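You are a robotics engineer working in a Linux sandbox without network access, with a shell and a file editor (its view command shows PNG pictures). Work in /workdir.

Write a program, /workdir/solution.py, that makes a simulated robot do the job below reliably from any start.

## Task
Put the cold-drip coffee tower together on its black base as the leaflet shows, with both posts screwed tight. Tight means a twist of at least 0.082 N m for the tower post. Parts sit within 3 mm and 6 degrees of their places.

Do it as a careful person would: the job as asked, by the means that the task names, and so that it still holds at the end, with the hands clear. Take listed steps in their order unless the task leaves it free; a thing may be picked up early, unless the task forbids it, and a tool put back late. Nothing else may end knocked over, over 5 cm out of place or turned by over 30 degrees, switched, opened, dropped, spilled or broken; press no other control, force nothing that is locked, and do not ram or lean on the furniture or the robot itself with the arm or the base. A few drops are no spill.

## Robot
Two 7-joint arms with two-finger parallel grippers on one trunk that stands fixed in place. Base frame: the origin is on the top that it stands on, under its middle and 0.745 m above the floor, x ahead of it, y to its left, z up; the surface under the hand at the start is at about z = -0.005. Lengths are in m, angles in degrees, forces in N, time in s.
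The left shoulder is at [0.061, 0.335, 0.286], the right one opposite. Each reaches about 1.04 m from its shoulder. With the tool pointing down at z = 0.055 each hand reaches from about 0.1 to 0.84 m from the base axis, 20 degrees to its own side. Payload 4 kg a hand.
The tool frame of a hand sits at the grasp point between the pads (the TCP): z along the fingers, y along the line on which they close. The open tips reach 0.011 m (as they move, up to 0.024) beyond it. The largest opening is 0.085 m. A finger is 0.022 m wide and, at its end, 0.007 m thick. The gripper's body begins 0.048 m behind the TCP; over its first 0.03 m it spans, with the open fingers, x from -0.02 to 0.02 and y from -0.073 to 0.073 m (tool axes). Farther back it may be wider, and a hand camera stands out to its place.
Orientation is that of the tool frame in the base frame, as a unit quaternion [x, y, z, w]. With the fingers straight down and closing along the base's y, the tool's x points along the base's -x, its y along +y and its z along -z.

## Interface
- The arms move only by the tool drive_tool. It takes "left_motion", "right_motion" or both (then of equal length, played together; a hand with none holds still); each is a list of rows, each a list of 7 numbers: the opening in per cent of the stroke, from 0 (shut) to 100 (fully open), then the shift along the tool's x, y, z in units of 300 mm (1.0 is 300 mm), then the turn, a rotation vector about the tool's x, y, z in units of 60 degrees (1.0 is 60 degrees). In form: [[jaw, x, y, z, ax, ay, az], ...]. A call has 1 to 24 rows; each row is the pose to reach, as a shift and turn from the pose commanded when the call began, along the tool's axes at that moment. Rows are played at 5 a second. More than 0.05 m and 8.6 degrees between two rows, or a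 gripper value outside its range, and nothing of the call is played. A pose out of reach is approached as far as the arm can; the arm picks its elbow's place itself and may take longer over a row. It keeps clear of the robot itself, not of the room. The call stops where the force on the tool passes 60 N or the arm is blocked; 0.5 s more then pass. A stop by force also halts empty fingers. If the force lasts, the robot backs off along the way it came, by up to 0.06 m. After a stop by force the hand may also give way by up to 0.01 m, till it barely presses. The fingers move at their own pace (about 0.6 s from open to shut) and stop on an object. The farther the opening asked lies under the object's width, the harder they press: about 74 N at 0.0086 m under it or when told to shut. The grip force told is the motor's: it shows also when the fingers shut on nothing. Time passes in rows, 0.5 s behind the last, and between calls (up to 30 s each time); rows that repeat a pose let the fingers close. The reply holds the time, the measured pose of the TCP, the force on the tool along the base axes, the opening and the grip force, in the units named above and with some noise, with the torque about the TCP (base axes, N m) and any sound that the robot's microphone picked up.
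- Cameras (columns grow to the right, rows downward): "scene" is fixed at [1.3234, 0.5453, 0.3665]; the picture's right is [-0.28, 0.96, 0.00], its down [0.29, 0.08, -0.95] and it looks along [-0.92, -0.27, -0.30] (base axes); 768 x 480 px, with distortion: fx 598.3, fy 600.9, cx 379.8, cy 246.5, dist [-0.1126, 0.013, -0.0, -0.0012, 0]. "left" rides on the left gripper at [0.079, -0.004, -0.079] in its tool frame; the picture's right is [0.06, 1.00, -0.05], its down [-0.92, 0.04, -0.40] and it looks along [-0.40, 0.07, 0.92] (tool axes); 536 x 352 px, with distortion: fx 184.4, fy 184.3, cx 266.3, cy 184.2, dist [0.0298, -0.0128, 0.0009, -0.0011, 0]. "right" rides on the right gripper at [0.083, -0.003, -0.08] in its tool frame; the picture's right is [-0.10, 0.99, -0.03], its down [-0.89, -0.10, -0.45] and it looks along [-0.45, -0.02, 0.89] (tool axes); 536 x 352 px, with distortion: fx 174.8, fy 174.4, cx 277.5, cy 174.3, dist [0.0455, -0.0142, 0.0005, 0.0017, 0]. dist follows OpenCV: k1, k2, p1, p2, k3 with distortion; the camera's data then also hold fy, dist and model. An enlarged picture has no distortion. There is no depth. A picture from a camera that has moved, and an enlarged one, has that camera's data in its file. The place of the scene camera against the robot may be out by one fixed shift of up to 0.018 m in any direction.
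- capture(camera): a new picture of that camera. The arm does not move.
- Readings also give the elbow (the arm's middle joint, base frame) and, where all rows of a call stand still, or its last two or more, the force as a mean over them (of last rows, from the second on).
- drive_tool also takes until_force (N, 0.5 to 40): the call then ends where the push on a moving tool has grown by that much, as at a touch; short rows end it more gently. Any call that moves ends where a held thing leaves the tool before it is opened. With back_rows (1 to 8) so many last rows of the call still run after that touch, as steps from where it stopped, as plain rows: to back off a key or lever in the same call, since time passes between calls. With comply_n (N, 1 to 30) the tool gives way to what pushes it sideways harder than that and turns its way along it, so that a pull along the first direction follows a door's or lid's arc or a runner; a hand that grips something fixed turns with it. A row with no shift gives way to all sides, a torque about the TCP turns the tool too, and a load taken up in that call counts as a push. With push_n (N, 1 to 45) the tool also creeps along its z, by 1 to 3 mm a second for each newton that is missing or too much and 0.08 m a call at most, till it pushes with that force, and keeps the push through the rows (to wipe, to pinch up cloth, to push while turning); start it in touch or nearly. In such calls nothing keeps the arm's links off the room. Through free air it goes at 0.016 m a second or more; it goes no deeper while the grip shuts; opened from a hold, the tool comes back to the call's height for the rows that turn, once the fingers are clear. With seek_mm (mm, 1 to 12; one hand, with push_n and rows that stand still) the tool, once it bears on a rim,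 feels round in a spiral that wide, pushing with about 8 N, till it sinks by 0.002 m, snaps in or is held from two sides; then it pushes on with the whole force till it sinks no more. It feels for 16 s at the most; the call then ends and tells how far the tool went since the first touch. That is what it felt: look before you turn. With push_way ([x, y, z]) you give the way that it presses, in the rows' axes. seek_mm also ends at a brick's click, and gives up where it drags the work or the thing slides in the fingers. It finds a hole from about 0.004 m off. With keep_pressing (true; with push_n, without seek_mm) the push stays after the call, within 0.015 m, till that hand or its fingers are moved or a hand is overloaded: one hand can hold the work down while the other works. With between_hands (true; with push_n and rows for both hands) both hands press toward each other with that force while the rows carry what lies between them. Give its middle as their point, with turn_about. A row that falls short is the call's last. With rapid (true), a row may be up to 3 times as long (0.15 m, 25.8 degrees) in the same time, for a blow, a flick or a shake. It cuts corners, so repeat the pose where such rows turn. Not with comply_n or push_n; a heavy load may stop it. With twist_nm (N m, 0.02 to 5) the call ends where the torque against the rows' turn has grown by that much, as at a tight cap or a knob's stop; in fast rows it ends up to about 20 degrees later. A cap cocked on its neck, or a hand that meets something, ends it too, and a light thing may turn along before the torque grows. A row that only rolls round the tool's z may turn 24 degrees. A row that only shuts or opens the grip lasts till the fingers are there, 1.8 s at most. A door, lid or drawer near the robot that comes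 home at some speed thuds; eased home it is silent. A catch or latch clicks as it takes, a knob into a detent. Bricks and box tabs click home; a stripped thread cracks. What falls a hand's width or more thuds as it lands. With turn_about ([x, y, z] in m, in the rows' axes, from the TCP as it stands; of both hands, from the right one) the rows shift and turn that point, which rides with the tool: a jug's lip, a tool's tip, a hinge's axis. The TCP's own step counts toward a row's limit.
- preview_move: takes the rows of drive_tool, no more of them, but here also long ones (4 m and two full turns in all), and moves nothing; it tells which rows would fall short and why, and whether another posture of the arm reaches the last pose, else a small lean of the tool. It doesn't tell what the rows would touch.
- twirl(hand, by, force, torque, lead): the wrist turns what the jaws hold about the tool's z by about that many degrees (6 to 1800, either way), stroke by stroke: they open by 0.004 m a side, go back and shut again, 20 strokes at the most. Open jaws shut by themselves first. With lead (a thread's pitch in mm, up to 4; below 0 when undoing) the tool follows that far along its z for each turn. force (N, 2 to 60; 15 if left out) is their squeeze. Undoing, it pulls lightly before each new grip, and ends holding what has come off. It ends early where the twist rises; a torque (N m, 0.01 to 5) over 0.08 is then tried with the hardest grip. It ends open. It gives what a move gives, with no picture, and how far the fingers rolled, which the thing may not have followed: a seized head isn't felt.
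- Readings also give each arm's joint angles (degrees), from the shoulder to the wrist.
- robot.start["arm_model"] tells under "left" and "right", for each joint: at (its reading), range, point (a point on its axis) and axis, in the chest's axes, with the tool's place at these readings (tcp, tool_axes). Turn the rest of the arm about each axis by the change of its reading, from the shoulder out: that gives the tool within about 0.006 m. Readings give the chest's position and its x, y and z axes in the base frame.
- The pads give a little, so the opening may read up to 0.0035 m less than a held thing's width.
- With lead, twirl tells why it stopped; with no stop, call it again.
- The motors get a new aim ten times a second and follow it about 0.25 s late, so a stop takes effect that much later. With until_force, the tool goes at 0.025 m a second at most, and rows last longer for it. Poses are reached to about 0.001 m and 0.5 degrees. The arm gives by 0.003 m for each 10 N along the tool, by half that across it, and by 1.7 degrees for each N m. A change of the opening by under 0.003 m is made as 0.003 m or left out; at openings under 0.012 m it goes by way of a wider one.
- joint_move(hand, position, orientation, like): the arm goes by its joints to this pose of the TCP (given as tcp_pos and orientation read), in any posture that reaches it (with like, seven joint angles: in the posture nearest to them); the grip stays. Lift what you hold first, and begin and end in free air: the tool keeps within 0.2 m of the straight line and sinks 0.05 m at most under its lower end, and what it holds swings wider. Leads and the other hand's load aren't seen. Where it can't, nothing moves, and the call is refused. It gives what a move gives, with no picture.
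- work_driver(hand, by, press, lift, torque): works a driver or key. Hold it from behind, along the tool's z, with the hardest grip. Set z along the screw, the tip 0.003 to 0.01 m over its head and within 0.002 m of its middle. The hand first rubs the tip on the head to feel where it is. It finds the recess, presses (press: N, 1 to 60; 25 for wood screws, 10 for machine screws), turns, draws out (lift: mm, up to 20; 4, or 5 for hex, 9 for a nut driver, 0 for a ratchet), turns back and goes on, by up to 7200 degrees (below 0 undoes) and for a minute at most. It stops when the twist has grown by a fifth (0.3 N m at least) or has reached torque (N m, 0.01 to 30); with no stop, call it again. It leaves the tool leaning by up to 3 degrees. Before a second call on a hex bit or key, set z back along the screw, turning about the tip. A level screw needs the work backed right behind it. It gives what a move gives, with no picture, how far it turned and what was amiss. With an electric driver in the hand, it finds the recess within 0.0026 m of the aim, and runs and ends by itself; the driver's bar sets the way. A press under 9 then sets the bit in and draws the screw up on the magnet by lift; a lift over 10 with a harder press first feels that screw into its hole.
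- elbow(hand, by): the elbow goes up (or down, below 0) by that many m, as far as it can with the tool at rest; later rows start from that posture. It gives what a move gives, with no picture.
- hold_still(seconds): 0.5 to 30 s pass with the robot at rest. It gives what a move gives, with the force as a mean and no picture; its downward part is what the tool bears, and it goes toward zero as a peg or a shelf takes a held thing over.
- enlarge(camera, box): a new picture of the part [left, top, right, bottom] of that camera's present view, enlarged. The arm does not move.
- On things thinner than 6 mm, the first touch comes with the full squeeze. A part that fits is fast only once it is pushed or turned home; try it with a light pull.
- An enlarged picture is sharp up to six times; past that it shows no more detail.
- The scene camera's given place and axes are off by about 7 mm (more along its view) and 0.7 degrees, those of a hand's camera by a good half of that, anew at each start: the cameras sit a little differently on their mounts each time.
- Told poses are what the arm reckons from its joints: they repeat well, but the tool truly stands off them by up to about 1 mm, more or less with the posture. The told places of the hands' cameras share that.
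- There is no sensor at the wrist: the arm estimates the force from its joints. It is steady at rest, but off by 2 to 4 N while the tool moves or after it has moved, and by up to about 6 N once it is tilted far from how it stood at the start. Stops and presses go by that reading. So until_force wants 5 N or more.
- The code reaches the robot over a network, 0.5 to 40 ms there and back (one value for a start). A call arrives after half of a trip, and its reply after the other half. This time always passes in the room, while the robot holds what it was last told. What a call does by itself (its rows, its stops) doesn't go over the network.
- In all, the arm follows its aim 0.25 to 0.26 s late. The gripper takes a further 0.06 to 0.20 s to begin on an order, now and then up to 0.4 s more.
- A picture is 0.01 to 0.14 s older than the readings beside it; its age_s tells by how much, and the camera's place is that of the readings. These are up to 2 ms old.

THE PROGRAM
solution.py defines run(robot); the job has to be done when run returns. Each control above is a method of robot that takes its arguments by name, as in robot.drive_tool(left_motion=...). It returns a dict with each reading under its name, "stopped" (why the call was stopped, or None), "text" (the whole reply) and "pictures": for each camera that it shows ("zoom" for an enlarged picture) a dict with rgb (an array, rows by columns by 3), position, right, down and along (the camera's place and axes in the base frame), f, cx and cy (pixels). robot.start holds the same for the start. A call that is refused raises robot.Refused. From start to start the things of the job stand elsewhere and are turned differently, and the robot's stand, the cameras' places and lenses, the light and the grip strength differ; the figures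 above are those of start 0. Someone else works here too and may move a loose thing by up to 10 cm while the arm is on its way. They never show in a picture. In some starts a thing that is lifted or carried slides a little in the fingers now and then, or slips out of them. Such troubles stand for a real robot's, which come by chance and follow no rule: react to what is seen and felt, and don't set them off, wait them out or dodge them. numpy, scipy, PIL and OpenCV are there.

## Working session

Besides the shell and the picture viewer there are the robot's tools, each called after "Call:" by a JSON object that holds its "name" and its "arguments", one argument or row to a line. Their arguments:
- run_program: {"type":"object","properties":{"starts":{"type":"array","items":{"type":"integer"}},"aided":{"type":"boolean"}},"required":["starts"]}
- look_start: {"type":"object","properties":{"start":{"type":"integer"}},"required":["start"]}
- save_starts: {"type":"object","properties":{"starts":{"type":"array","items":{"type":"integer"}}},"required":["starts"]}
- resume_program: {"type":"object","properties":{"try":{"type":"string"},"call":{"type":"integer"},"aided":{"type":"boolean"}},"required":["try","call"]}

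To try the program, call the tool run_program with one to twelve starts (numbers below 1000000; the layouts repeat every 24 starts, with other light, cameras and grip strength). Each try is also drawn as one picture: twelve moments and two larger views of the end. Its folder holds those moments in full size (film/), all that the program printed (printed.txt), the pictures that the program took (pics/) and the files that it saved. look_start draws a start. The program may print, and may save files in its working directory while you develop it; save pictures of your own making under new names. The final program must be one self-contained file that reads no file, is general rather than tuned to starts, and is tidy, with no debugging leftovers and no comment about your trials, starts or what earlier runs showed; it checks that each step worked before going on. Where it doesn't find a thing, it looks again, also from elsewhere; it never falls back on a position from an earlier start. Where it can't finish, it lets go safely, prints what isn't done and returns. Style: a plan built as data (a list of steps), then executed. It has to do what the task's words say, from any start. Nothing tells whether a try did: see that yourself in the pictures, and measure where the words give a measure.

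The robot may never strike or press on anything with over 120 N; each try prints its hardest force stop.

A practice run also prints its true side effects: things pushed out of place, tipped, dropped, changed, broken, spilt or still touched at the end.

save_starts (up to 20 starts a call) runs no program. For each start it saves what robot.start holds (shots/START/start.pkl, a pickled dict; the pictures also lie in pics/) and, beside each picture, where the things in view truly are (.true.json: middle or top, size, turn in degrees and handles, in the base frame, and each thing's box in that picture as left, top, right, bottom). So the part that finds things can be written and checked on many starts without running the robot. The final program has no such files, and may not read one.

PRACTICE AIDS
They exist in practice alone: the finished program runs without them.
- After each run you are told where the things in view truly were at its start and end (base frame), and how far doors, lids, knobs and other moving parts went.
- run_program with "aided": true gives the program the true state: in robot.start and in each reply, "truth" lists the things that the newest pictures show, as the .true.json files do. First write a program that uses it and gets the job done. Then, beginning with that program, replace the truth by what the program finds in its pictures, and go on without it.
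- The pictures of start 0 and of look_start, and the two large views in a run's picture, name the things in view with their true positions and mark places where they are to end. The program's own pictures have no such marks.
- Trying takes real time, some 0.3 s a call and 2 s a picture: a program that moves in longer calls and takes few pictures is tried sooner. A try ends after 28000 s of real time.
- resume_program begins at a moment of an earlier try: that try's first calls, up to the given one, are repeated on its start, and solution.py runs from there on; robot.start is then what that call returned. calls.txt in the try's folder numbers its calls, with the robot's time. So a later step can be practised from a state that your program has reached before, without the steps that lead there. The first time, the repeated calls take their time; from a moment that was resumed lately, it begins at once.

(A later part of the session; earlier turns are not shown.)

```bash
cd /workdir && cat src/30_vision* src/40_arms*
```

```text
# ------------------------------------------------------------------ vision

def told_pose(data):
    return pose(np.c_[data["right"], data["down"], data["along"]], data["position"])


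class Picture:
    """An undistorted picture; blockers are the robot's spheres (x, y, z, radius)."""

    def __init__(self, camera, data, blockers):
        self.camera, self.told, self.blockers = camera, told_pose(data), blockers
        self.f, self.centre = data["f"], np.array([data["cx"], data["cy"]])
        self.rgb = data["rgb"]
        self.size = np.array(self.rgb.shape[1::-1])
        self.covered = data.get("covered", np.ones(self.rgb.shape[:2], bool))
        self.nudge = np.eye(4)
        self._tones = None

    @property
    def pose(self):
        return self.told @ self.camera.fix @ self.nudge

    @property
    def eye(self):
        return self.pose[:3, 3]

    @property
    def tones(self):
        """The picture, smoothed and with its shadows lifted."""
        if self._tones is None:
            self._tones = cv2.GaussianBlur(20 * np.sqrt(self.rgb.astype(np.float32) + 12), (0, 0), 0.7)
        return self._tones

    def pixels(self, points):
        seen = within(self.pose, points)
        return seen[..., :2] / np.maximum(seen[..., 2:], 1e-3) * self.f + self.centre

    def shows(self, points, others=()):
        """Which points lie in the picture, hidden neither by the robot nor by others."""
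        eye, pixels = self.eye, self.pixels(points)
        shown = ((pixels > 3) & (pixels < self.size - 4)).all(1)
        shown[shown] = self.covered[tuple(pixels[shown, ::-1].astype(int).T)]
        if shown.any():
            sight, centres = points[shown] - eye, self.blockers[:, :3] - eye
            along = unit(sight) @ centres.T
            nearest = np.clip(along, 0, norm(sight)[:, None])
            apart = dot(centres, centres) - 2 * along * nearest + nearest ** 2
            shown[shown] = (apart > (self.blockers[:, 3] + 1.5 * MM) ** 2).all(1)
        for other in others:
            shown[shown] = ~other.hides(points[shown], eye)
        return shown

    def sample(self, image, pixels):
        flat = pixels.reshape(len(pixels), -1, 2).astype(np.float32)
        values = cv2.remap(image, flat, None, cv2.INTER_LINEAR, borderMode=cv2.BORDER_REPLICATE)
        return values.reshape(pixels.shape[:-1] + (-1,))

    def grain(self, blur, known):
        """Edges that no known thing explains, blurred, as complex numbers of twice their normal's angle."""
        smooth = cv2.GaussianBlur(self.tones, (0, 0), 0.7)
        slope = cv2.Scharr(smooth, -1, 1, 0) / 32 + 1j * cv2.Scharr(smooth, -1, 0, 1) / 32
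        field = (slope ** 2).mean(2)
        free = np.ones(field.shape, np.uint8)
        for thing in known:
            points, tangents, _ = thing.outline(self.eye, 3000)
            dashes = self.pixels(points[:, None] + tangents[:, None] * [[-MM], [MM]])
            cv2.polylines(free, list(np.round(dashes[self.shows(points)]).astype(np.int32)), False, 0, 4)
        field *= free / (np.abs(field) + 2.5 ** 2)
        parts = cv2.GaussianBlur(np.dstack([field.real, field.imag]), (0, 0), blur)
        return parts.view(np.complex64)[..., 0] * self.covered


Trace = namedtuple("Trace", "picture points weight normals pixels across depth offsets strength")
Fit = namedtuple("Fit", "thing score seen traces")


def trace(thing, picture, reach, others, most):
    """Look for edges to both sides of the thing's outline, up to reach away."""
    points, tangents, weight = thing.outline(picture.eye, most)
    weight = weight / weight.sum()
    shown = picture.shows(points, others) & (norm(np.cross(tangents, unit(points - picture.eye))) > 0.15)
    if shown.sum() < 8:
        return None
    points, tangents, weight = points[shown], tangents[shown], weight[shown]
    pixels = picture.pixels(points)
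    along = picture.pixels(points + MM * tangents) - pixels
    across = unit(along)[:, ::-1] * (1, -1)
    normals = unit(np.cross(tangents, points - picture.eye))
    depth = MM / dot(picture.pixels(points + MM * normals) - pixels, across)
    normals, depth = normals * np.sign(depth)[:, None], np.abs(depth)
    span = int(reach / np.median(depth)) + 3
    steps = np.arange(-span, span + 1)
    along = unit(along) * np.clip(0.7 * norm(along), 1.2, 3.0)[:, None]
    grid = (pixels[:, None, None] + steps[:, None, None] * across[:, None, None]
            + np.linspace(-1, 1, 5)[:, None] * along[:, None, None])
    tones = picture.sample(picture.tones, grid).mean(2)
    slope = np.sqrt(((tones[:, 2:] - tones[:, :-2]) ** 2).mean(2)) / 2
    before, here, after = slope[:, :-2], slope[:, 1:-1], slope[:, 2:]
    strength = here ** 2 / (here ** 2 + 1.6 ** 2) * (0.7 + 0.3 * here / (here + 8))
    strength *= (here > before) & (here >= after)
    offsets = steps[2:-2] + (after - before) / np.maximum(2 * (2 * here - before - after), 1e-6)
    best = np.argsort(-strength, axis=1)[:, :int(np.clip(reach / MM + 1, 3, 8))]
    strength, offsets = (np.take_along_axis(a, best, 1) for a in (strength, offsets))
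    offsets = np.where(strength > 0, offsets, 0) * depth[:, None]
    return Trace(picture, points, weight, normals, pixels, across, depth, offsets, strength)


def levers(normals, arms):
    """How far edges move along their normals for a shift and for a turn."""
    return np.c_[normals, np.cross(arms, normals)]


def match(traces, pivot, slack, doubt, starts, lean):
    """The step about pivot, in units of slack, that lays the traces on edges.

    slack is a 6 x 6 matrix whose columns are the expected steps, lean is the
    step already made, and each picture may be out by about doubt.
    """
    blocks = []
    for k, t in enumerate(traces):
        own = np.zeros((len(t.points), 2 * len(traces)))
        own[:, 2 * k:2 * k + 2] = t.across * doubt
        blocks.append(np.c_[levers(t.normals, t.points - pivot) @ slack, own])
    effect = np.vstack(blocks)
    weight, depth = (np.concatenate([getattr(t, name) for t in traces]) for name in ("weight", "depth"))
    count = min(t.offsets.shape[1] for t in traces)
    offsets, strength = (np.vstack([getattr(t, name)[:, :count] for t in traces]).T.astype(np.float32)
                         for name in ("offsets", "strength"))
    fine = np.hypot(0.2 * MM, 0.6 * depth)
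    lean = np.r_[lean, np.zeros(2 * len(traces))]
    steps = np.random.default_rng(0).normal(size=(25 * starts, len(lean)))
    steps[0], steps[:, 6:] = 0, 0

    def agreement(width):
        miss = offsets - (steps @ effect.T).astype(np.float32)[:, None]
        return strength * np.exp(np.maximum(-0.5 * (miss / width.astype(np.float32)) ** 2, -30))

    def ranked(width):
        merit = agreement(width).max(1) @ weight / weight.sum()
        return np.argsort(0.002 * dot(steps + lean, steps + lean) - merit)

    wide = np.clip(0.3 * np.sqrt((effect ** 2).sum(1).mean()), 0.5 * MM, 2.5 * MM) if starts > 1 else 0.4 * MM
    steps = steps[np.r_[0, ranked(np.hypot(fine, wide))[:starts - 1]]]
    for extra in np.r_[np.geomspace(max(wide, doubt), 0.15 * MM, 8), 0, 0, 0]:
        width = np.hypot(fine, extra)
        share = agreement(width) ** 2
        share /= share.sum(1, keepdims=True) + 0.02
        share *= (30 * weight / np.hypot(fine, extra / 2) ** 2).astype(np.float32)
        stiff = (effect.T * share.sum(1)[:, None]) @ effect + np.eye(len(lean))
        steps = np.linalg.solve(stiff, ((share * offsets).sum(1) @ effect - lean)[..., None])[..., 0]
    steps = steps[ranked(fine)[:1]]
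    share = agreement(1.4 * fine)[0]
    cuts = np.cumsum([len(t.points) for t in traces])[:-1]
    found = np.split(np.take_along_axis(offsets, share.argmax(0)[None], 0)[0], cuts)
    return steps[0, :6], [t._replace(offsets=o, strength=s)
                          for t, o, s in zip(traces, found, np.split(share.max(0), cuts))]


def fit(thing, pictures, shifts, turns, frame=None, others=(), doubt=0.3 * MM, starts=10, most=300):
    """Fit the thing's pose to the pictures.

    shifts (mm) and turns (degrees) tell by how much it may be off, along and
    about the axes of frame.  The score tells which share of the visible
    outline lies on edges, and seen how many whole outlines were visible.
    """
    frame = pose(at=thing.middle) if frame is None else frame
    slack = np.kron(np.eye(2), frame[:3, :3]) * np.r_[np.multiply(shifts, MM), np.multiply(turns, DEG)]
    arm = norm(thing.middle - frame[:3, 3]) + thing.extent
    reach = 2 * np.hypot(max(shifts) * MM, 0.7 * arm * max(turns) * DEG) + 2 * doubt + MM
    lean, traces = np.zeros(6), []
    for reach, starts in ((min(reach, 25 * MM), starts), (2 * MM + 2 * doubt, 1)):
        traces = [t for t in (trace(thing, p, reach, others, most) for p in pictures) if t]
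        if not traces:
            return Fit(thing, 0.0, 0.0, [])
        step, traces = match(traces, frame[:3, 3], slack, doubt, starts, lean)
        traces = [t._replace(points=within(thing.pose, t.points) / thing.scale) for t in traces]
        moved = nudged(frame, slack @ step)
        thing, frame, lean = thing.at(moved @ inv(frame) @ thing.pose), moved, lean + step
    seen = sum(t.weight.sum() for t in traces)
    return Fit(thing, sum(t.weight @ t.strength for t in traces) / seen, seen, traces)


def adjust(fits, anchors):
    """Refine the cameras' mounts, the things' poses and their common scale together.

    anchors are fits of the fingers, which tie each camera to its hand.
    """
    things = [f.thing for f in fits]
    pictures = list(dict.fromkeys(t.picture for f in fits for t in f.traces))
    cameras = list(dict.fromkeys(t.picture.camera for f in fits + anchors for t in f.traces))
    columns = {item: np.arange(6 * k, 6 * k + 6) for k, item in enumerate(things + pictures + cameras)}
    size = 6 * len(columns) + 1
    for width in (10, 3, 1, 0.5, 0.3, 0.3):
        stiff, pull = np.zeros((size, size)), np.zeros(size)
        stiff[-1, -1] = 0.04 ** -2
        priors = [(t, np.zeros(6), [20] * 3 + [10] * 3) for t in things]
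        priors += [(t, step_between(aligned(t.pose, UP), t.pose), [20, 20, 20, 0.02, 0.02, 10])
                   for t in things if t.kind == "base"]
        priors += [(p, step_between(np.eye(4), p.nudge), [0.5] * 3 + [0.06] * 3) for p in pictures]
        priors += [(c, step_between(np.eye(4), c.fix), c.doubt) for c in cameras]
        for item, off, spread in priors:
            firm = (np.multiply(spread, [MM] * 3 + [DEG] * 3)) ** -2.0
            if item in pictures:
                firm /= 1 + firm @ off ** 2 / 12
            stiff[columns[item], columns[item]] += firm
            pull[columns[item]] -= firm * off
        for k, f in enumerate(fits + anchors):
            for t in (t for t in f.traces if t.strength.mean() > 0.7 * f.score):
                view, points = t.picture.pose, apply(f.thing.pose, t.points * f.thing.scale)
                miss = t.offsets - dot(t.picture.pixels(points) - t.pixels, t.across) * t.depth
                arms = points - f.thing.pose[:3, 3]
                own = -levers(t.normals @ view[:3, :3], within(view, points))
                effect, where = own, columns[t.picture.camera]
                if k < len(fits):
                    effect = np.c_[effect, levers(t.normals, arms), own, dot(t.normals, arms)]
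                    where = np.r_[where, columns[f.thing], columns[t.picture], size - 1]
                weight = 30 * t.weight * t.strength / (1 + (miss / (width * MM)) ** 2)
                weight /= (0.2 * MM) ** 2 + (0.6 * t.depth) ** 2
                stiff[np.ix_(where, where)] += (effect.T * weight) @ effect
                pull[where] += (effect.T * weight) @ miss
        step = np.linalg.solve(stiff, pull)
        for thing in things:
            thing.pose, thing.scale = nudged(thing.pose, step[columns[thing]]), thing.scale * (1 + step[-1])
        for picture in pictures:
            picture.nudge = picture.nudge @ nudged(np.eye(4), step[columns[picture]])
        for camera in cameras:
            camera.fix = camera.fix @ nudged(np.eye(4), step[columns[camera]])


def colour(found):
    """The logarithm of a fitted thing's median colour."""
    colours = []
    for t in found.traces:
        middle = t.picture.pixels(found.thing.middle)
        spots = middle + (t.pixels - middle) * np.array([0.3, 0.55, 0.75, 0.88])[:, None, None]
        colours.append(np.median(t.picture.sample(t.picture.rgb, spots), axis=(0, 1)))
    return np.log(np.median(colours, axis=0) + 4)


def grains(pictures, middle, blur, known=()):
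    """The unexplained edges of each picture, blurred by that length at the middle."""
    return {p: p.grain(max(1.5, blur * p.f / norm(p.eye - middle)), known) for p in pictures}


def search(things, edges, patches, pitch, count):
    """Slide each thing level over square patches; return the count best places.

    things stand at x = y = 0, edges are from grains, and patches are (x, y, half width).
    """
    found = []
    for x, y, half in patches:
        ticks = np.arange(-half - pitch / 2, half + pitch, pitch)
        slides = np.stack(np.meshgrid(ticks, ticks, [0.0], indexing="ij"), -1).reshape(-1, 3)
        probes = np.array([x, y, things[0].middle[2]]) + slides[::len(ticks) + 3]
        views = [p for p in edges if p.shows(probes).mean() > 0.25]
        for thing in things:
            thing = thing.at(shift(x, y) @ thing.pose)
            total, seen = np.zeros(len(slides)), np.full(len(slides), 0.7)
            for picture in views:
                points, tangents, weight = thing.outline(picture.eye, 48)
                along = unit(picture.pixels(points + MM * tangents) - picture.pixels(points))
                wanted = -(along[:, 0] - 1j * along[:, 1]) ** 2 * weight / weight.sum()
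                view = picture.pose
                a, b, c = (within(view, points).T.astype(np.float32)[:, None]
                           + (slides @ view[:3, :3]).T.astype(np.float32)[..., None])
                c = np.float32(picture.f) / np.maximum(c, 0.01)
                columns = np.clip(a * c + np.float32(picture.centre[0] + 0.5), 0, picture.size[0] - 1)
                rows = np.clip(b * c + np.float32(picture.centre[1] + 0.5), 0, picture.size[1] - 1)
                values = edges[picture].take(rows.astype(int) * picture.size[0] + columns.astype(int))
                total += (values @ wanted.astype(np.complex64)).real
                seen += (values != 0) @ weight / weight.sum()
            merit = (total / seen).reshape(len(ticks), -1)
            peaks = merit == ndimage.maximum_filter(merit, 3, mode="constant", cval=np.inf)
            found += [(merit.flat[k], thing, slides[k]) for k in np.flatnonzero(peaks & (merit > 0.02))]
    best = []
    for _, thing, slide in sorted(found, key=lambda item: -item[0]):
        thing = thing.at(shift(*slide) @ thing.pose)
        if all(norm(thing.middle - other.middle) > 12 * MM or angle(thing.axis, other.axis) > 40
               for other in best):
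            best.append(thing)
            if len(best) == count:
                break
    return best


# ----------------------------------------------------------------- cameras

class Camera:
    """One of the robot's cameras; fix corrects its told pose."""

    def __init__(self, rig, name):
        self.rig, self.name, self.lens = rig, name, rig.robot.start["pictures"][name]
        self.arm = rig.arms.get(name)
        self.mount = (inv(self.arm.tool) if self.arm else np.eye(4)) @ told_pose(self.lens)
        self.size = np.array(self.lens["rgb"].shape[1::-1])
        self.fix = np.eye(4)
        self.doubt = [3] * 3 + [0.4] * 3 if self.arm else [12] * 3 + [0.7] * 3

    @property
    def pose(self):
        return (self.arm.tool if self.arm else np.eye(4)) @ self.mount @ self.fix

    def pixels(self, points, view=None):
        """Where points fall in the plain picture, with its distortion."""
        seen = within(self.pose if view is None else view, points)
        flat = seen[:, :2] / np.maximum(seen[:, 2:], norm(seen[:, :2])[:, None] / 2)
        square, lens = dot(flat, flat)[:, None], self.lens
        bend = 1 + lens["dist"][0] * square + lens["dist"][1] * square ** 2
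        return flat * bend * (lens["f"], lens["fy"]) + (lens["cx"], lens["cy"])

    def covers(self, points, view=None):
        pixels = self.pixels(points, view)
        return ((pixels > 0) & (pixels < self.size)).all(1)

    def _enlarge(self, middle, zoom):
        half = self.size / (2 * np.clip(zoom, 1.02, 6))
        middle = np.clip(middle, half, self.size - half)
        box = [int(round(v)) for v in np.r_[middle - half, middle + half]]
        shot = self.rig.robot.enlarge(camera=self.name, box=box)["pictures"]["zoom"]
        if self.arm:
            self.arm.tool = told_pose(shot) @ inv(self.mount)
        return shot

    def blockers(self):
        spheres = np.vstack(COLUMNS + [arm.spheres() for arm in self.rig.arms.values()])
        return spheres[norm(spheres[:, :3] - self.pose[:3, 3]) > spheres[:, 3] + 15 * MM]

    def first_picture(self):
        """The picture from the start, freed of its distortion."""
        lens = self.lens
        bent, plain = (np.array([(lens["f"], 0, lens["cx"]), (0, fy, lens["cy"]), (0, 0, 1)])
                       for fy in (lens["fy"], lens["f"]))
        rgb = cv2.undistort(lens["rgb"], bent, np.array(lens["dist"]), None, plain)
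        return Picture(self, dict(lens, rgb=rgb), self.blockers())

    def close_up(self, points, margin=8 * MM):
        """An enlarged picture of the points and a margin round them."""
        pixels = self.pixels((points + np.r_[np.eye(3), -np.eye(3)][:, None] * margin).reshape(-1, 3))
        low, high = np.clip([pixels.min(0), pixels.max(0)], 0, self.size)
        return Picture(self, self._enlarge((low + high) / 2, min(self.size / (high - low + 1))), self.blockers())

    def mosaic(self, points, tiles=3):
        """One picture put together from the enlarged tiles that hold the points."""
        cells = (self.pixels(points[self.covers(points)]) / self.size * tiles).astype(int)
        cells, counts = np.unique(cells, axis=0, return_counts=True)
        shots = [self._enlarge((cell + 0.5) * self.size / tiles, 0.92 * tiles)
                 for cell in cells[counts > 0.015 * counts.sum()]] or [self._enlarge(self.size / 2, 1)]
        f = max(shot["f"] for shot in shots)
        spans = np.array([(np.array([(0, 0), shot["rgb"].shape[1::-1]]) - (shot["cx"], shot["cy"])) * f / shot["f"]
                          for shot in shots])
        low = spans[:, 0].min(0)
        size = [int(v) for v in spans[:, 1].max(0) - low]
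        total = np.zeros(size[::-1] + [4], np.float32)
        for shot, span in zip(shots, spans):
            inner = np.pad(np.ones(np.subtract(shot["rgb"].shape[:2], 2), np.uint8), 1)
            fade = cv2.distanceTransform(inner, cv2.DIST_L1, 3)[..., None]
            total += cv2.warpAffine(np.dstack([shot["rgb"] * fade, fade]),
                                    np.c_[np.eye(2) * f / shot["f"], span[0] - low], size)
        rgb = np.round(total[..., :3] / np.maximum(total[..., 3:], 1e-3)).astype(np.uint8)
        covered = ndimage.minimum_filter(total[..., 3] > 0, 11, mode="constant")
        return Picture(self, dict(shots[0], f=f, cx=-low[0], cy=-low[1], rgb=rgb, covered=covered), self.blockers())


# -------------------------------------------------------------------- arms

STROKE = 85 * MM
LEAST_MOVE = np.r_[[1.1 * MM] * 3, [0.55 * DEG] * 3]
UPPER_ARM, FOREARM, HAND = 0.4208, 0.3143, 0.3095


def chain(start, end, radius, count):
    """Spheres (x, y, z, radius) along a line."""
    centres = np.moveaxis(np.linspace(start, end, count), 0, -2)
    return np.concatenate([centres, np.full(centres.shape[:-1] + (1,), radius)], -1)


def carried(poses, spheres):
    """Spheres given in the pose or poses, in the outer frame."""
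    centres = apply(poses, spheres[:, :3])
    return np.concatenate([centres, np.broadcast_to(spheres[:, 3:], centres.shape[:-1] + (1,))], -1)


COLUMNS = [chain((0, 0, 0.03), (0, 0, 0.1), 0.075, 2), chain((0, 0, 0.15), (-0.08, 0, 0.9), 0.035, 16),
           chain((0.06, 0.33, 0), (0.06, 0.33, 0.29), 0.055, 8),
           chain((0.06, -0.33, 0), (0.06, -0.33, 0.29), 0.055, 8)]


def finger_tip(width):
    """How far the tips stand beyond the TCP at this opening; the fingers swing on links."""
    return np.sqrt((57 * MM) ** 2 - (width / 2 - 5.5 * MM) ** 2) - 32.4 * MM


def finger_spheres(width):
    gap, tip = width / MM / 2, finger_tip(width) / MM
    side = np.vstack([chain((x, gap + 3.5, tip - 3.5), (x, gap + 3.5, tip - 34), 3.5, 7) for x in (-7.5, -2.5, 2.5, 7.5)]
                     + [chain((x, gap + 10, tip - 10), (x, gap + 10, tip - 38), 3.5, 6) for x in (-6, 0, 6)])
    return np.vstack([side, side * (1, -1, 1, 1)]) * MM


def body_spheres(width, lens):
    """The hand behind its fingers; lens is its camera's pose in the tool frame."""
    gap, tip = width / MM / 2, finger_tip(width) / MM
    camera = lens[:3, 3] / MM - 21 * lens[:3, 2]
    rim = np.arange(18, 180, 36) * DEG
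    side = np.vstack(
        [chain((x, gap + 16, tip - 47), (x, gap + 26, tip - 51), 7, 2) for x in (-7, 7)]
        + [chain((x, gap + 27, tip - 58), (x, 56 + 0.22 * gap, -66 - 0.52 * gap), 7, 4) for x in (-6, 6)]
        + [chain((0.65 * x, gap + 8, tip - 44), (x, 13, -80), 7, 6) for x in (-12.5, 0, 12.5)]
        + [chain((-5, y, -59), (5, y, -59), 10, 2) for y in (5, 15)]
        + [chain((x, 12, -155), (x, 34, -155), 14, 2) for x in (48, 66)]
        + [chain((x, 12, -93), (x, 12, -117), 8, 3) for x in (-37, -48)]
        + [chain((0, 8, -80), (0, 27, -87), 16, 2), chain((-48, 0, -93), (-48, 0, -117), 8, 3),
           np.c_[28 * np.cos(rim), 28 * np.sin(rim), np.full(5, -113), np.full(5, 11)]])
    middle = [chain((0, 0, -140), (0, 0, -220), 40, 4), chain((0, 0, -260), (0, 0, -310), 52, 3),
              chain((40, 0, -124), camera, 7, 5), np.r_[camera, 20]]
    return np.vstack([side, side * (1, -1, 1, 1)] + middle) * MM


class Arm:
    """One arm: its newest readings, its kinematics and its plain moves."""

    def __init__(self, rig, name):
        self.rig, self.name = rig, name
        start = rig.robot.start
        model = start["arm_model"][name]
        self.shoulder = np.add(start["chest position"], np.multiply(model["point"][0], (1, 1, 0)))
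        self.sense = -np.sign(model["axis"][0][2])
        side = np.sign(self.shoulder[1])
        self.home = shift(0.27, 0.62 * side, 0.4) @ turn("z", -120 * side) @ turn("y", 180)
        self.read(start)
        self.aim, self.opening, self.held = self.tool, min(self.width, STROKE), None

    def read(self, reply):
        axes = Rotation.from_quat(reply[self.name + "_orientation"]).as_matrix()
        self.tool = pose(axes, reply[self.name + "_tcp_pos"])
        self.joints = np.array(reply[self.name + "_joint angles"])
        self.elbow = np.array(reply[self.name + "_elbow"])
        self.width = reply[self.name + "_grip_width"]
        self.force = np.array(reply.get(self.name + "_mean force", reply[self.name + "_wrist_force"]))

    @property
    def camera(self):
        return self.rig.cameras[self.name]

    @property
    def load(self):
        """The held thing, where it is now."""
        return self.held.at(self.tool @ self.held.pose)

    def posture(self, tools):
        """Joint angles with the elbow up, the elbow's place, and how many degrees are to spare."""
        wrist = tools[..., :3, 3] - HAND * tools[..., :3, 2] - self.shoulder
        heading, out = np.arctan2(wrist[..., 1], wrist[..., 0]) / DEG, norm(wrist[..., :2])
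        fold = np.clip((dot(wrist, wrist) - UPPER_ARM ** 2 - FOREARM ** 2) / (2 * UPPER_ARM * FOREARM), -1, 1)
        bend = np.arccos(fold) / DEG
        lean = (np.arctan2(out, wrist[..., 2])
                - np.arctan2(FOREARM * np.sin(bend * DEG), UPPER_ARM + FOREARM * fold)) / DEG
        hand = turn("y", -lean - bend) @ turn("z", -heading) @ tools @ turn("z", 180)
        way = np.where(hand[..., 0, 2] < 0, -1, 1)
        swivel = np.arctan2(way * hand[..., 1, 2], way * hand[..., 0, 2]) / DEG
        nod = way * np.arccos(np.clip(hand[..., 2, 2], -1, 1)) / DEG
        roll = np.arctan2(way * hand[..., 2, 1], -way * hand[..., 2, 0]) / DEG
        joints = np.stack([-self.sense * heading, lean, 0 * lean, bend, self.sense * swivel, nod, self.sense * roll], -1)
        spare = np.min([bend - 12, 141 - bend, 112 - abs(nod), 165 - abs(roll), 115 - abs(heading),
                        (out - 0.17) * 200], axis=0)
        elbow = self.shoulder + UPPER_ARM * (turn("z", heading) @ turn("y", lean))[..., :3, 2]
        return joints, elbow, spare

    def forward(self, joints):
        """The tool's poses for such joint angles as posture gives."""
        heading, lean, _, bend, swivel, nod, roll = np.moveaxis(joints, -1, 0)
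        return (shift(*self.shoulder) @ turn("z", -self.sense * heading) @ turn("y", lean) @ shift(z=UPPER_ARM)
                @ turn("y", bend) @ shift(z=FOREARM) @ turn("z", self.sense * swivel) @ turn("y", nod)
                @ shift(z=HAND) @ turn("z", self.sense * roll + 180))

    def spheres(self, tools=None, width=None, held=None):
        """Spheres that fill the arm and what it holds, as it stands or at other poses."""
        tools, elbows = (self.tool, self.elbow) if tools is None else (tools, self.posture(tools)[1])
        width = self.width if width is None else width
        hand = [finger_spheres(width), body_spheres(width, self.camera.mount @ self.camera.fix)]
        if held:
            hand.append(np.pad(held.skin(), ((0, 0), (0, 1))))
        wrists = tools[..., :3, 3] - HAND * tools[..., :3, 2]
        return np.concatenate([carried(tools, np.vstack(hand)), chain(wrists, elbows, 0.05, 7),
                               chain(elbows, (elbows + self.shoulder) / 2, 0.055, 4)], -2)

    def follow(self, poses, **options):
        """Go through the poses, one for each row; returns why the move was stopped, if it was.

        Rows count from the commanded pose, which is not told; aim is an estimate of it.
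        """
        jaw = float(np.clip(100 * self.opening / STROKE, 0, 100))
        units = np.r_[[0.3] * 3, [60 * DEG] * 3]
        for batch in np.array_split(poses, (len(poses) + 21) // 22):
            rows = [[jaw] + (step_between(np.eye(4), inv(self.aim) @ p) / units).tolist() for p in batch]
            stopped = self.rig.call("drive_tool", **{self.name + "_motion": rows}, **options)["stopped"]
            lag = np.clip(0.6 * step_between(self.tool, batch[-1]), -LEAST_MOVE / 3, LEAST_MOVE / 3)
            self.aim = self.tool if stopped else nudged(self.tool, lag)
            if stopped:
                return stopped

    def drive(self, target, stride=30 * MM, **options):
        """Go straight to a pose."""
        return self.follow(line(self.aim, target, stride), **options)

    def move(self, target, stride=30 * MM, **options):
        """Go straight to a pose through what should be free air."""
        stopped = self.drive(target, stride, **options)
        if stopped:
            raise Trouble(f"the move was {stopped}")

    def settle(self, target, point, tolerance, twist):
        """Bring a point of the tool frame over where the target has it, and the heading within twist.

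        The arm leaves out very short moves, so it steps aside and comes back.
        """
        self.move(target, 10 * MM)
        for tries in range(20):
            off = step_between(self.tool @ shift(*point), target @ shift(*point))
            excess = np.abs(off) / (tolerance, tolerance, MM, 0.5 * DEG, 0.5 * DEG, twist * DEG)
            if excess.max() < 1 + tries / 12:
                break
            worst = excess == excess.max()
            goal = nudged(self.tool, off * worst)
            aside = nudged(goal, 2.2 * LEAST_MOVE * np.sign(off) * worst)
            self.follow([aside, aside, goal])
        note("   settled", tries, np.round(off / ([MM] * 3 + [DEG] * 3), 2))

    def grip(self, opening):
        self.opening = opening
        self.follow([self.aim])

    def swing(self, tool):
        """Go to a pose by the joints, ending with the elbow up."""
        orientation = Rotation.from_matrix(tool[:3, :3]).as_quat().tolist()
        self.rig.call("joint_move", hand=self.name, position=tool[:3, 3].tolist(),
                      orientation=orientation, like=self.posture(tool)[0].tolist())
        self.aim = self.tool

    def twirl(self, **options):
        """Turn what the fingers hold; returns how far they rolled and why they stopped, if they did."""
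        reply = self.rig.call("twirl", hand=self.name, **options)
        self.aim, self.opening = self.tool, self.width
        return reply["fingers rolled"], reply["stopped"]


class Rig:
    """The robot with its arms and cameras."""

    def __init__(self, robot):
        self.robot = robot
        self.arms = {name: Arm(self, name) for name in ("left", "right")}
        self.cameras = {name: Camera(self, name) for name in ("left", "right", "scene")}

    def other(self, arm):
        return self.arms["left" if arm.name == "right" else "right"]

    def call(self, control, **arguments):
        try:
            reply = getattr(self.robot, control)(**arguments)
        except self.robot.Refused as refusal:
            raise Trouble(f"{control} was refused: {refusal}") from None
        for arm in self.arms.values():
            arm.read(reply)
        return reply
```

```bash
cd /workdir && cat src/50_routes* src/60_bench* src/70_grasps*
```

```text
# ------------------------------------------------------------------ routes

FAR = 30 * MM


class Lump:
    """An obstacle made of spheres."""

    def __init__(self, spheres):
        self.centres, self.radii = spheres[:, :3], spheres[:, 3]
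        self.bounds = (self.centres - spheres[:, 3:]).min(0), (self.centres + spheres[:, 3:]).max(0)

    def distance(self, points):
        return (cdist(points, self.centres) - self.radii).min(1)


def robot_lumps(arm):
    """The parts of the robot that this arm has to keep off."""
    other = arm.rig.other(arm)
    wrist = other.tool[:3, 3] - HAND * other.tool[:3, 2]
    hand = carried(other.tool, np.vstack([chain((0, 0, -0.04), (0, 0, -HAND), 0.075, 6), (0.06, 0, -0.12, 0.06)]))
    return [Lump(spheres) for spheres in COLUMNS + [hand, chain(wrist, other.elbow, 0.06, 7)]]


def clearance(spheres, obstacles, floor):
    """The least gap, up to FAR, between each set of spheres and the obstacles or the floor."""
    flat = spheres.reshape(-1, 4)
    centres, reach = flat[:, :3], flat[:, 3:] + FAR
    bottom = flat[:, 2] - flat[:, 3]
    gap = np.minimum(bottom - floor, FAR)
    for obstacle in obstacles:
        low, high = obstacle.bounds
        near = np.flatnonzero(bottom < high[2] + FAR)
        near = near[np.abs(flat[near, 0] - (low[0] + high[0]) / 2) < (high[0] - low[0]) / 2 + reach[near, 0]]
        near = near[(np.abs(centres[near] - (low + high) / 2) < (high - low) / 2 + reach[near]).all(1)]
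        if len(near):
            gap[near] = np.minimum(gap[near], obstacle.distance(centres[near]) - flat[near, 3])
    return gap.reshape(spheres.shape[:-1]).min(-1)


def sweep(arm, stations, stride):
    """Tool poses along straight lines in the joints through the stations."""
    joints = np.vstack([np.linspace(a, b, 40) for a, b in zip(stations, stations[1:])])
    tools = arm.forward(joints)
    turns = norm((tools[1:, :3, :3] - tools[:-1, :3, :3]).reshape(-1, 9)) / np.sqrt(2)
    done = np.r_[0, np.cumsum(np.maximum(norm(np.diff(tools[:, :3, 3], axis=0)), 0.29 * turns))]
    marks = np.linspace(0, done[-1], int(done[-1] / stride) + 2)
    return arm.forward(np.stack([np.interp(marks, done, column) for column in joints.T], -1))


def route(arm, goal, obstacles, floor, cruise):
    """Rows of tool poses that lead up, across (over the cruise level, if possible) and down to the goal."""
    obstacles = obstacles + robot_lumps(arm)
    width = arm.width if arm.held else arm.opening

    def gaps(tools, level):
        return clearance(arm.spheres(tools, width, arm.held), obstacles, level)

    def heights(end, level, margin):
        """The poses straight over one end that can be reached from it and have that margin."""
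        tools = shift(z=np.arange(0, 0.4, 0.01)) @ end
        gap, spare = gaps(tools, floor), arm.posture(tools)[2]
        tools = tools[np.cumprod((gap >= min(gap[0] - MM, MM)) & (spare >= min(spare[0] - 1, -3))) > 0]
        tools = np.concatenate([tools[:-1:3], tools[-1:]])
        return tools[gaps(tools, level) > margin]

    detours = np.random.default_rng(0).normal(size=(25, 7)) * (16, 10, 0, 22, 15, 18, 35)
    detours[0] = 0
    for level, margin in ((cruise, 20 * MM), (floor, 20 * MM), (floor, 9 * MM)):
        options = []
        for a, b in itertools.product(heights(arm.tool, level, margin), heights(goal, level, margin)):
            first, last = arm.posture(a)[0], arm.posture(b)[0]
            options += [(a[2, 3] + b[2, 3] + 0.004 * norm(detour), a, b, [first, (first + last) / 2 + detour, last])
                        for detour in detours]
        for _, a, b, stations in sorted(options, key=lambda option: option[0])[:900]:
            tools = sweep(arm, stations, 14 * MM)
            spare = arm.posture(tools)[2]
            if spare.min() >= min(spare[0], spare[-1], 0) - 1 and gaps(tools[::4], level).min() > margin \
                    and gaps(tools, level).min() > margin:
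                return [np.concatenate([line(arm.aim, a, 30 * MM), sweep(arm, stations, 40 * MM)]),
                        line(b, goal, 25 * MM)]
    raise Trouble("there is no free way for the arm")


def vantages(arm, point, distance):
    """Tool poses from which the hand's camera looks at the point from that distance."""
    sights = np.concatenate([[turn("y", 180)]] + [turn("z", np.arange(0, 360, 30)) @ turn("y", 180 - tilt)
                                                  for tilt in (12, 24, 36, 48)])
    from_lens = turn("y", 12) @ shift(*-arm.camera.mount[:3, 3])
    rolls = shift(z=-distance) @ turn("z", np.arange(0, 360, 15)) @ from_lens
    return (shift(*point) @ sights[:, None] @ rolls).reshape(-1, 4, 4)


def nearest_free(arm, tools, wanted, obstacles, floor):
    """Of the poses that the arm can take with room to spare, the one turned most nearly as wanted."""
    tools = tools[arm.posture(tools)[2] > 6]
    tools = tools[np.argsort(norm((tools - wanted)[:, :3, :3].reshape(-1, 9)))]
    for batch in np.array_split(tools, len(tools) // 40 + 1) if len(tools) else ():
        free = clearance(arm.spheres(batch, held=arm.held), obstacles + robot_lumps(arm), floor) > 22 * MM
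        if free.any():
            return batch[free][0]
    return None


# ------------------------------------------------------------------- bench

# Each hand's survey: the place looked at along and across the base, and the tool's two leans and roll.
SURVEY = {
    "left": [(-0.05, 0.04, 0, 0, 90), (0, 0.02, 0, 0, -90), (0.25, 0.03, -10, -20, -90), (-0.25, 0.03, 0, 15, -90)],
    "right": [(0.28, 0.05, 10, 0, 90), (0.05, 0, 0, 0, 180), (-0.08, 0, 0, 0, 0), (-0.25, 0.06, 30, 5, 90)],
}
CEILING = 0.28


def grid(xs, ys, zs):
    return np.stack(np.meshgrid(xs, ys, zs), -1).reshape(-1, 3)


def best_of(fits):
    return max(fits, key=lambda found: found.score * min(1, found.seen / 0.2))


class Bench:
    """What is known of the bench, and the ways to look at it and to move over it."""

    def __init__(self, rig):
        self.rig, self.floor = rig, CEILING
        self.fixed, self.loose, self.built = [], [], {}
        self.base = self.mat_colour = None

    def things(self, but=None):
        return [thing for thing in self.fixed + self.loose + list(self.built.values()) if thing is not but]

    def near(self, thing, but=None):
        """The things that may hide this one."""
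        return [other for other in self.things(but or thing) if other.kind not in ("mat", "stick", "leaflet")
                and norm(other.middle - thing.middle) < 0.15 + other.extent]

    def travel(self, arm, goal):
        """Go to a pose, passing over the loose parts, since any of them may have been moved."""
        cruise = max([self.floor] + [thing.bounds[1][2] for thing in self.loose if thing.kind != "post" or not arm.held])
        for leg in route(arm, goal, self.things(), self.floor, cruise):
            stopped = arm.follow(leg)
            if stopped:
                raise Trouble(f"the move was {stopped}")

    def is_parked(self, arm):
        return norm(arm.tool[:3, 3] - arm.home[:3, 3]) < 0.02

    def park(self, arm):
        if not self.is_parked(arm):
            self.travel(arm, arm.home)

    def aim(self, arm, point, distance, wanted):
        """Bring the hand's camera to look at a point, if it can get there."""
        goal = nearest_free(arm, vantages(arm, point, distance), wanted, self.things(), self.floor)
        if goal is not None:
            self.travel(arm, goal)
        return goal is not None

    def area(self, pitch):
        """Points over the mat and the table round it."""
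        points = grid(np.arange(0.05, 1.0, pitch), np.arange(-0.65, 0.7, pitch), self.base.pose[2, 3])
        u, v, _ = within(self.base.pose, points).T
        return points[(abs(u) < 0.47 + pitch / 2) & (abs(v - 0.03) < 0.26 + pitch / 2)]

    def holders(self, base):
        return [Thing(kind, base.pose @ shift(*np.multiply(at, base.scale)), base.scale) for kind, *at in HOLDERS]

    def guess_base(self, pictures):
        """The base, roughly, from pictures of cameras that are not yet calibrated."""
        guesses = [Thing("base", shift(z=0.025) @ turn("z", yaw), 0.96 * MM) for yaw in range(0, 180, 6)]
        patches = [(x, y, 0.2) for x in (0.3, 0.7) for y in (-0.2, 0.2)]
        places = search(guesses, grains(pictures, (0.5, 0, 0), 3 * MM), patches, 8 * MM, 12)
        slack = dict(shifts=(6, 6, 6), turns=(0, 0, 3), doubt=5 * MM)
        rough = best_of(fit(place.at(place.pose @ turn("z", flip)), pictures, **slack)
                        for place in places for flip in (0, 180)).thing
        found = best_of(fit(Thing("base", rough.pose @ turn("z", flip), scale * MM), pictures, **slack)
                        for flip in (0, 180) for scale in (0.9, 0.93, 0.96, 0.99, 1.02))
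        mat = fit(self.holders(found.thing)[0], pictures, (3, 3, 3), (0, 0, 1), doubt=5 * MM)
        return found.thing if found.score > 0.4 and mat.score > 0.12 else None

    def find_base(self, pictures):
        table = grid(np.arange(0.1, 0.9, 0.04), np.arange(-0.4, 0.4, 0.04), 0.02)
        self.base = self.guess_base(pictures)
        for arm in self.rig.arms.values():
            if self.base is None and self.aim(arm, (0.45, 0.3 * arm.shoulder[1], 0.02), 0.46, arm.home):
                pictures = pictures + [arm.camera.mosaic(table)]
                self.park(arm)
                self.base = self.guess_base(pictures)
        if self.base is None:
            raise Trouble("the black base is not to be seen")

    def calibrate(self, pictures, things, anchors, doubts):
        """Fit the base and the things, then the cameras to them, with less doubt each round."""
        things = [self.base] + things
        for doubt in doubts:
            fits = [fit(thing, pictures, [1 + doubt] * 3, (0, 0, 0 if thing.shape.round else 0.3 + doubt / 2),
                        others=self.near(thing), doubt=doubt * MM) for thing in things]
            adjust([found for found in fits if found.score > 0.35 or found is fits[0]], anchors)
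            for thing, found in zip(things, fits):
                thing.pose, thing.scale = found.thing.pose, fits[0].thing.scale

    def line_up(self, picture):
        """Shift a fixed camera across its view until it has the base in its place."""
        frame = pose(picture.pose[:3, :3], self.base.middle)
        starts = grid(np.arange(-32, 33, 8), np.arange(-32, 33, 8), 0) * MM @ frame[:3, :3].T
        found = best_of(fit(Group([self.base], shift(*start)), [picture], (3, 3, 6), (0.3, 0.3, 0.5), frame, starts=4)
                        for start in starts)
        note("line up", found.score, np.round(step_between(frame, found.thing.pose @ frame) / ([MM] * 3 + [DEG] * 3), 2))
        picture.camera.fix = inv(picture.told) @ inv(found.thing.pose) @ picture.pose

    def follow_tower(self, arm):
        """Measure the base anew, for it is loose; what is built goes with it."""
        tower = [self.base] + list(self.built.values())
        pictures = [camera.close_up(self.base.skin(), 25 * MM) for camera in (arm.camera, self.rig.cameras["scene"])]
        others = self.near(self.base) + ([arm.load] if arm.held else [])
        found = best_of(fit(Group([self.base]), pictures, (off, off, 0), (0, 0, 0.7 * off), None, others, 0.7 * MM, 20, 600)
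                        for off in (1, 5))
        note("  tower", found.score, found.seen, np.round(step_between(self.base.pose, found.thing.pose @ self.base.pose) / ([MM] * 3 + [DEG] * 3), 2))
        if found.score < 0.42:
            raise Trouble("the base is not where it was")
        for thing in tower:
            thing.pose = found.thing.pose @ thing.pose

    def anchor(self, picture):
        """The fit of a hand's open fingers in a picture of its own camera."""
        pads = Thing("pads", picture.told @ inv(picture.camera.mount) @ shift(y=0.28 * MM), MM)
        picture.blockers = picture.blockers[:0]
        starts = grid((-3, 0, 3), (-2, 2), (-3, 0, 3)) * MM
        found = best_of(fit(pads.at(pads.pose @ shift(*start)), [picture], (2, 2, 2), (0.3, 0.3, 0.3),
                            doubt=0.02 * MM, starts=20) for start in starts)
        return [found._replace(thing=pads)] if found.score > 0.72 else []

    def survey(self):
        """Look over the whole bench with all cameras."""
        rig, pictures, fingers = self.rig, [], []
        first = [camera.first_picture() for camera in rig.cameras.values()]
        for arm in rig.arms.values():
            arm.drive(shift(z=max(0, CEILING + 0.08 - arm.tool[2, 3])) @ arm.tool)
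        for arm in rig.arms.values():
            arm.swing(arm.home)
        room = grid(np.arange(0.1, 0.85, 0.04), np.arange(-0.42, 0.47, 0.04), (0, 0.12, 0.25))
        pictures.append(rig.cameras["scene"].mosaic(room))
        self.find_base(first[:2] + pictures)
        for arm in rig.arms.values():
            for u, v, side, ahead, roll in SURVEY[arm.name]:
                wanted = self.base.pose @ turn("x", side) @ turn("y", ahead) @ turn("z", roll) @ turn("x", 180)
                if self.aim(arm, apply(self.base.pose, np.array([[u, v, 0]]))[0], 0.44, wanted):
                    if pictures[-1].camera is not arm.camera:
                        fingers.append(arm.camera.close_up(apply(arm.tool, SHAPES["pads"].points * MM)))
                    pictures.append(arm.camera.mosaic(self.area(0.02)))
            self.park(arm)
        self.study(pictures, fingers)

    def study(self, pictures, fingers):
        """Calibrate the cameras and find everything in the survey's pictures."""
        anchors = [found for picture in fingers for found in self.anchor(picture)]
        adjust([], anchors)
        self.calibrate([picture for picture in pictures if picture.camera.arm], [], anchors, (5, 2.5))
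        for picture in pictures:
            if not picture.camera.arm:
                self.line_up(picture)
        self.calibrate(pictures, [], anchors, [2.5])
        anchors = [found for picture in fingers for found in self.anchor(picture)]
        for doubt in (2, 1.2, 0.7):
            self.calibrate(pictures, self.holders(self.base)[:5], anchors, [doubt])
        self.fixed = [self.base] + self.holders(self.base)
        self.floor = self.base.point(0, 0, TABLE_Z)[2]
        self.mat_colour = colour(fit(self.fixed[1], pictures, (1, 1, 1), (0, 0, 0)))
        self.fixed.append(self.find_leaflet(pictures))
        self.locate([step.kind for step in PLAN if step.action == "put"], pictures, self.area(0.14))
        self.calibrate(pictures, self.holders(self.base)[:5] + self.loose, anchors, (0.5, 0.3))
        self.fixed[1:-1] = self.holders(self.base)
        self.loose = [self.settled(thing) for thing in self.loose]

    def level(self, z):
        """A pose at x = y = 0, turned like the base and z of its millimetres over it."""
        return pose(self.base.pose[:3, :3], (0, 0, self.base.point(0, 0, z)[2]))

    def find_leaflet(self, pictures):
        scale, foot = self.base.scale, self.base.point(0, -210, 0)
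        guesses = [Thing("leaflet", self.level(TABLE_Z) @ turn("z", yaw) @ turn("x", -60) @ shift(y=-150 * scale), scale)
                   for yaw in range(-20, 21, 2)]
        edges = grains(pictures, foot, 2.5 * MM)
        places = search(guesses, edges, [(*foot[:2], 0.13)], 5 * MM, 2)
        return best_of(fit(place, pictures, (4, 4, 1), (1, 0, 1), frame=pose(self.base.pose[:3, :3], place.middle))
                       for place in places).thing

    def guesses(self, kind, upright):
        """The ways in which a part may stand, or else lean or lie, at x = y = 0."""
        shape, scale = SHAPES[kind], self.base.scale
        if upright and shape.round:
            ways = [(0, 0, z) for z in (MAT_Z, TABLE_Z)]
        elif upright:
            ways = [(yaw, 0, MAT_Z + 12) for yaw in range(0, 180, 6)]
        elif shape.round:
            ways = [(0, 0, 0)] + [(yaw, 15, MAT_Z) for yaw in range(0, 360, 45)]
            ways += [(yaw, tilt, MAT_Z - 3 + height) for tilt, height in shape.rests()
                     for yaw in np.arange(0, 360 if tilt < 179 else 1, min(20, 900 / shape.extent))]
        else:
            ways = [(yaw, 0, z) for yaw in range(0, 180, 6) for z in (MAT_Z, 3)]
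        things = [Thing(kind, self.level(z) @ turn("z", yaw) @ turn("x", tilt), scale) for yaw, tilt, z in ways]
        return [thing.at(shift(*-thing.middle[:2]) @ thing.pose) for thing in things]

    def rating(self, found):
        """About 1 for a true find, by its outline and its colour."""
        if found.seen < 0.25:
            return 0.0
        tint = colour(found) - self.mat_colour
        off = np.abs(np.array([tint.mean(), tint[0] - tint[1]]) - LOOKS[found.thing.kind]) / (0.35, 0.15)
        usual = 0.53 if found.thing.shape.clear else 0.68
        return found.score / usual - min(0.1 * np.maximum(off - 1, 0).sum(), 0.4) - 0.1 / (1 + 2 * found.seen)

    def overlaps(self, thing, depth):
        """Whether the thing would stand deeper than that in a known one, or round it."""
        for other in self.things():
            if other.kind not in ("mat", "stick") and norm(other.middle - thing.middle) < other.extent + thing.extent:
                inside = min(other.distance(thing.skin()).min(), thing.distance(other.skin()).min()) < -depth
                apart = norm(other.middle - thing.middle) / thing.scale
                if inside or (other.kind in LOOKS and apart < max(other.shape.girth, thing.shape.girth) + 4):
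                    return True
        return False

    def refined(self, thing, pictures, but=None):
        """Fit a rough guess again and again while that helps."""
        found, others = Fit(thing, 0.0, 0.0, []), self.near(thing, but)
        lean = min(5, 150 / thing.shape.extent)
        turns = (lean, lean, 0 if thing.shape.round else 2)
        for _ in range(3):
            frame = pose(found.thing.pose[:3, :3], found.thing.middle)
            again = fit(found.thing, pictures, (2.5, 2.5, 2.5), turns, frame, others, starts=6, most=150)
            gain, found = again.score - found.score, best_of([again, found])
            if gain < 0.03 or found.score < 0.27:
                break
        return found

    def settled(self, thing):
        """The thing set plumb, if it is so within what the cameras can tell."""
        if angle(thing.axis, UP) > 90 / thing.shape.extent:
            return thing
        plumb = thing.at(aligned(thing.pose, UP))
        return plumb.at(shift(*thing.middle - plumb.middle) @ plumb.pose)

    def locate(self, kinds, pictures, spots):
        """Add parts of these kinds, found round the spots, to the loose things; return the kinds left."""
        kinds, rated = list(kinds), []
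        patches = [(x, y, 0.07) for x, y, _ in spots]
        for upright, least in ((True, 0.8), (True, 0.8), (False, 0.58)):
            if not kinds:
                break
            edges = grains(pictures, spots.mean(0), (2 if upright else 3) * MM, self.things())
            for kind in dict.fromkeys(kinds):
                pitch = (4 if upright and SHAPES[kind].round else 7) * MM
                places = search(self.guesses(kind, upright), edges, patches, pitch, 20)
                places = [place for place in places if not self.overlaps(place, 6 * MM)][:3 + 2 * kinds.count(kind)]
                fits = [self.refined(place, pictures) for place in places]
                rated += [(self.rating(found), found.thing) for found in fits]
            for rating, thing in sorted(rated, key=lambda item: -item[0]):
                if rating > least and thing.kind in kinds and not self.overlaps(thing, 3 * MM):
                    kinds.remove(thing.kind)
                    self.loose.append(thing)
                    note("found", thing.kind, rating, upright)
        return kinds


# ------------------------------------------------------------------ grasps

# Where a part may be gripped: half its width there, the height at which the pads
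# hold it, the lowest that they reach, and how much worse that is than the best grip.
GRIPS = {
    "post": [(6.6, 211, 193, 0), (9.5, 96, 78, 2)],
    "cork pad": [(28.9, 10.5, 5.8, 0)],
    "tamper": [(13.9, 43, 32, 0)],
    "carafe": [(26.9, 58, 47, 0)],
    "funnel": [(27.9, 15.5, 10, 0)],
    "dark shelf": [(28, 4, -2, 0), (28, 5.5, 1.8, 0.5)],
    "cup": [(27, 56, 45, 0)],
    "basket": [(28, 47.5, 42, 0)],
    "spreader": [(26.9, 14.5, 10, 0)],
    "pale shelf": [(28, 4, -4, 0), (28, 5.5, 1.8, 1)],
    "valve": [(20.8, 43, 34, 0)],
    "knob": [(10.9, 13, 5, 0)],
    "flask": [(28, 73, 62, 0)],
    "lid": [(9.8, 23.5, 17.5, 0)],
}
TILTS = [0] + [way * tilt for tilt in (7, 15, 23, 31, 39, 46, 53, 61, 69) for way in (1, -1)]
REACH_IN, LET_GO = (13 * MM, 7 * MM), 8 * MM

Grasp = namedtuple("Grasp", "pose width tilt cost")
Choice = namedtuple("Choice", "arm grasp spin opening seat cost")


def grasps(thing):
    """Poses of the tool in the part's frame, the most upright first."""
    options = []
    offsets = [0] if thing.shape.round else [0, -10, 10, -15, 15, -20, 20, -30, 30, -42, 42]
    for (half, hold, low, cost), tilt, offset in itertools.product(GRIPS[thing.kind], TILTS, offsets):
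        width, drop = 2 * half * thing.scale, (hold - low) * thing.scale
        sine, cosine = abs(np.sin(tilt * DEG)) + 1e-9, np.cos(tilt * DEG)
        from_side = min(11 * MM, drop / (2 * sine))
        from_tip = min(18 * MM, (drop - from_side * sine) / cosine)
        tool = (shift(offset * thing.scale, 0, hold * thing.scale) @ turn("y", 180 + tilt)
                @ shift(np.sign(tilt) * (11 * MM - from_side), 0, from_tip - finger_tip(width)))
        options.append(Grasp(tool, width, tilt, cost + abs(tilt) / 25 + abs(offset) / 50))
    return sorted(options, key=lambda grasp: grasp.cost)


def spins(thing):
    """The turns about its axis that leave a part as it is."""
    return turn("z", np.arange(0, 360, 10 if thing.shape.round else 180))


def strain(arm, tools, widths, rise, obstacles, floor):
    """How awkward it is to work at each tool pose and to rise from it; infinite where it cannot be done."""
    joints, _, spare = arm.posture(tools)
    spare = np.minimum(spare, arm.posture(shift(z=rise) @ tools)[2])
    slant = np.abs(tools[:, 2, 1])
    costs, able = np.full(len(tools), np.inf), (spare > 0) & (slant < 0.22)
    if able.any():
        fingers = clearance(carried(tools[able], np.vstack([finger_spheres(w) for w in widths])), obstacles, floor)
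        body = clearance(arm.spheres(tools[able], max(widths))[:, len(finger_spheres(0)):],
                         obstacles + robot_lumps(arm)[:len(COLUMNS)], floor)
        cost = (3 * np.exp(-fingers / (2.5 * MM)) + 6 * np.exp(-body / (7 * MM)) + 3 * np.exp(-spare[able] / 8)
                + 6 * slant[able] + np.abs(joints[able, 6]) / 400 + np.abs(joints[able, 4]) / 150)
        costs[able] = np.where((fingers > 0.5 * MM) & (body > 1.5 * MM), cost, np.inf)
    return costs


def choose(bench, thing, seats, rise, most_tilt=90):
    """The least awkward arm and grasp that take the part to one of the seats, given with their costs."""
    obstacles, turns = bench.things(thing), spins(thing)
    best = Choice(None, None, None, None, None, np.inf)
    for grasp, arm in itertools.product(grasps(thing), bench.rig.arms.values()):
        cost = grasp.cost + 0.3 * bench.is_parked(arm)
        body = carried(thing.pose @ grasp.pose, body_spheres(grasp.width, arm.camera.mount))
        if cost > best.cost or abs(grasp.tilt) > most_tilt or clearance(body, [thing], -1) < 0:
            continue
        picks = np.array([strain(arm, thing.pose @ turns @ grasp.pose, (grasp.width, grasp.width + gap), 0.06,
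                                 obstacles, bench.floor) + 1.5 * k for k, gap in enumerate(REACH_IN)])
        cost += picks.min()
        gap, spin = np.unravel_index(picks.argmin(), picks.shape)
        for seat, seat_cost in seats:
            if cost + seat_cost < best.cost:
                sets = strain(arm, seat @ turns @ grasp.pose, (grasp.width, grasp.width + LET_GO), rise,
                              obstacles, bench.floor) + cost + seat_cost
                if sets.min() < best.cost:
                    best = Choice(arm, grasp, turns[spin], grasp.width + REACH_IN[gap],
                                  seat @ turns[sets.argmin()], sets.min())
    return best if best.arm else None
```

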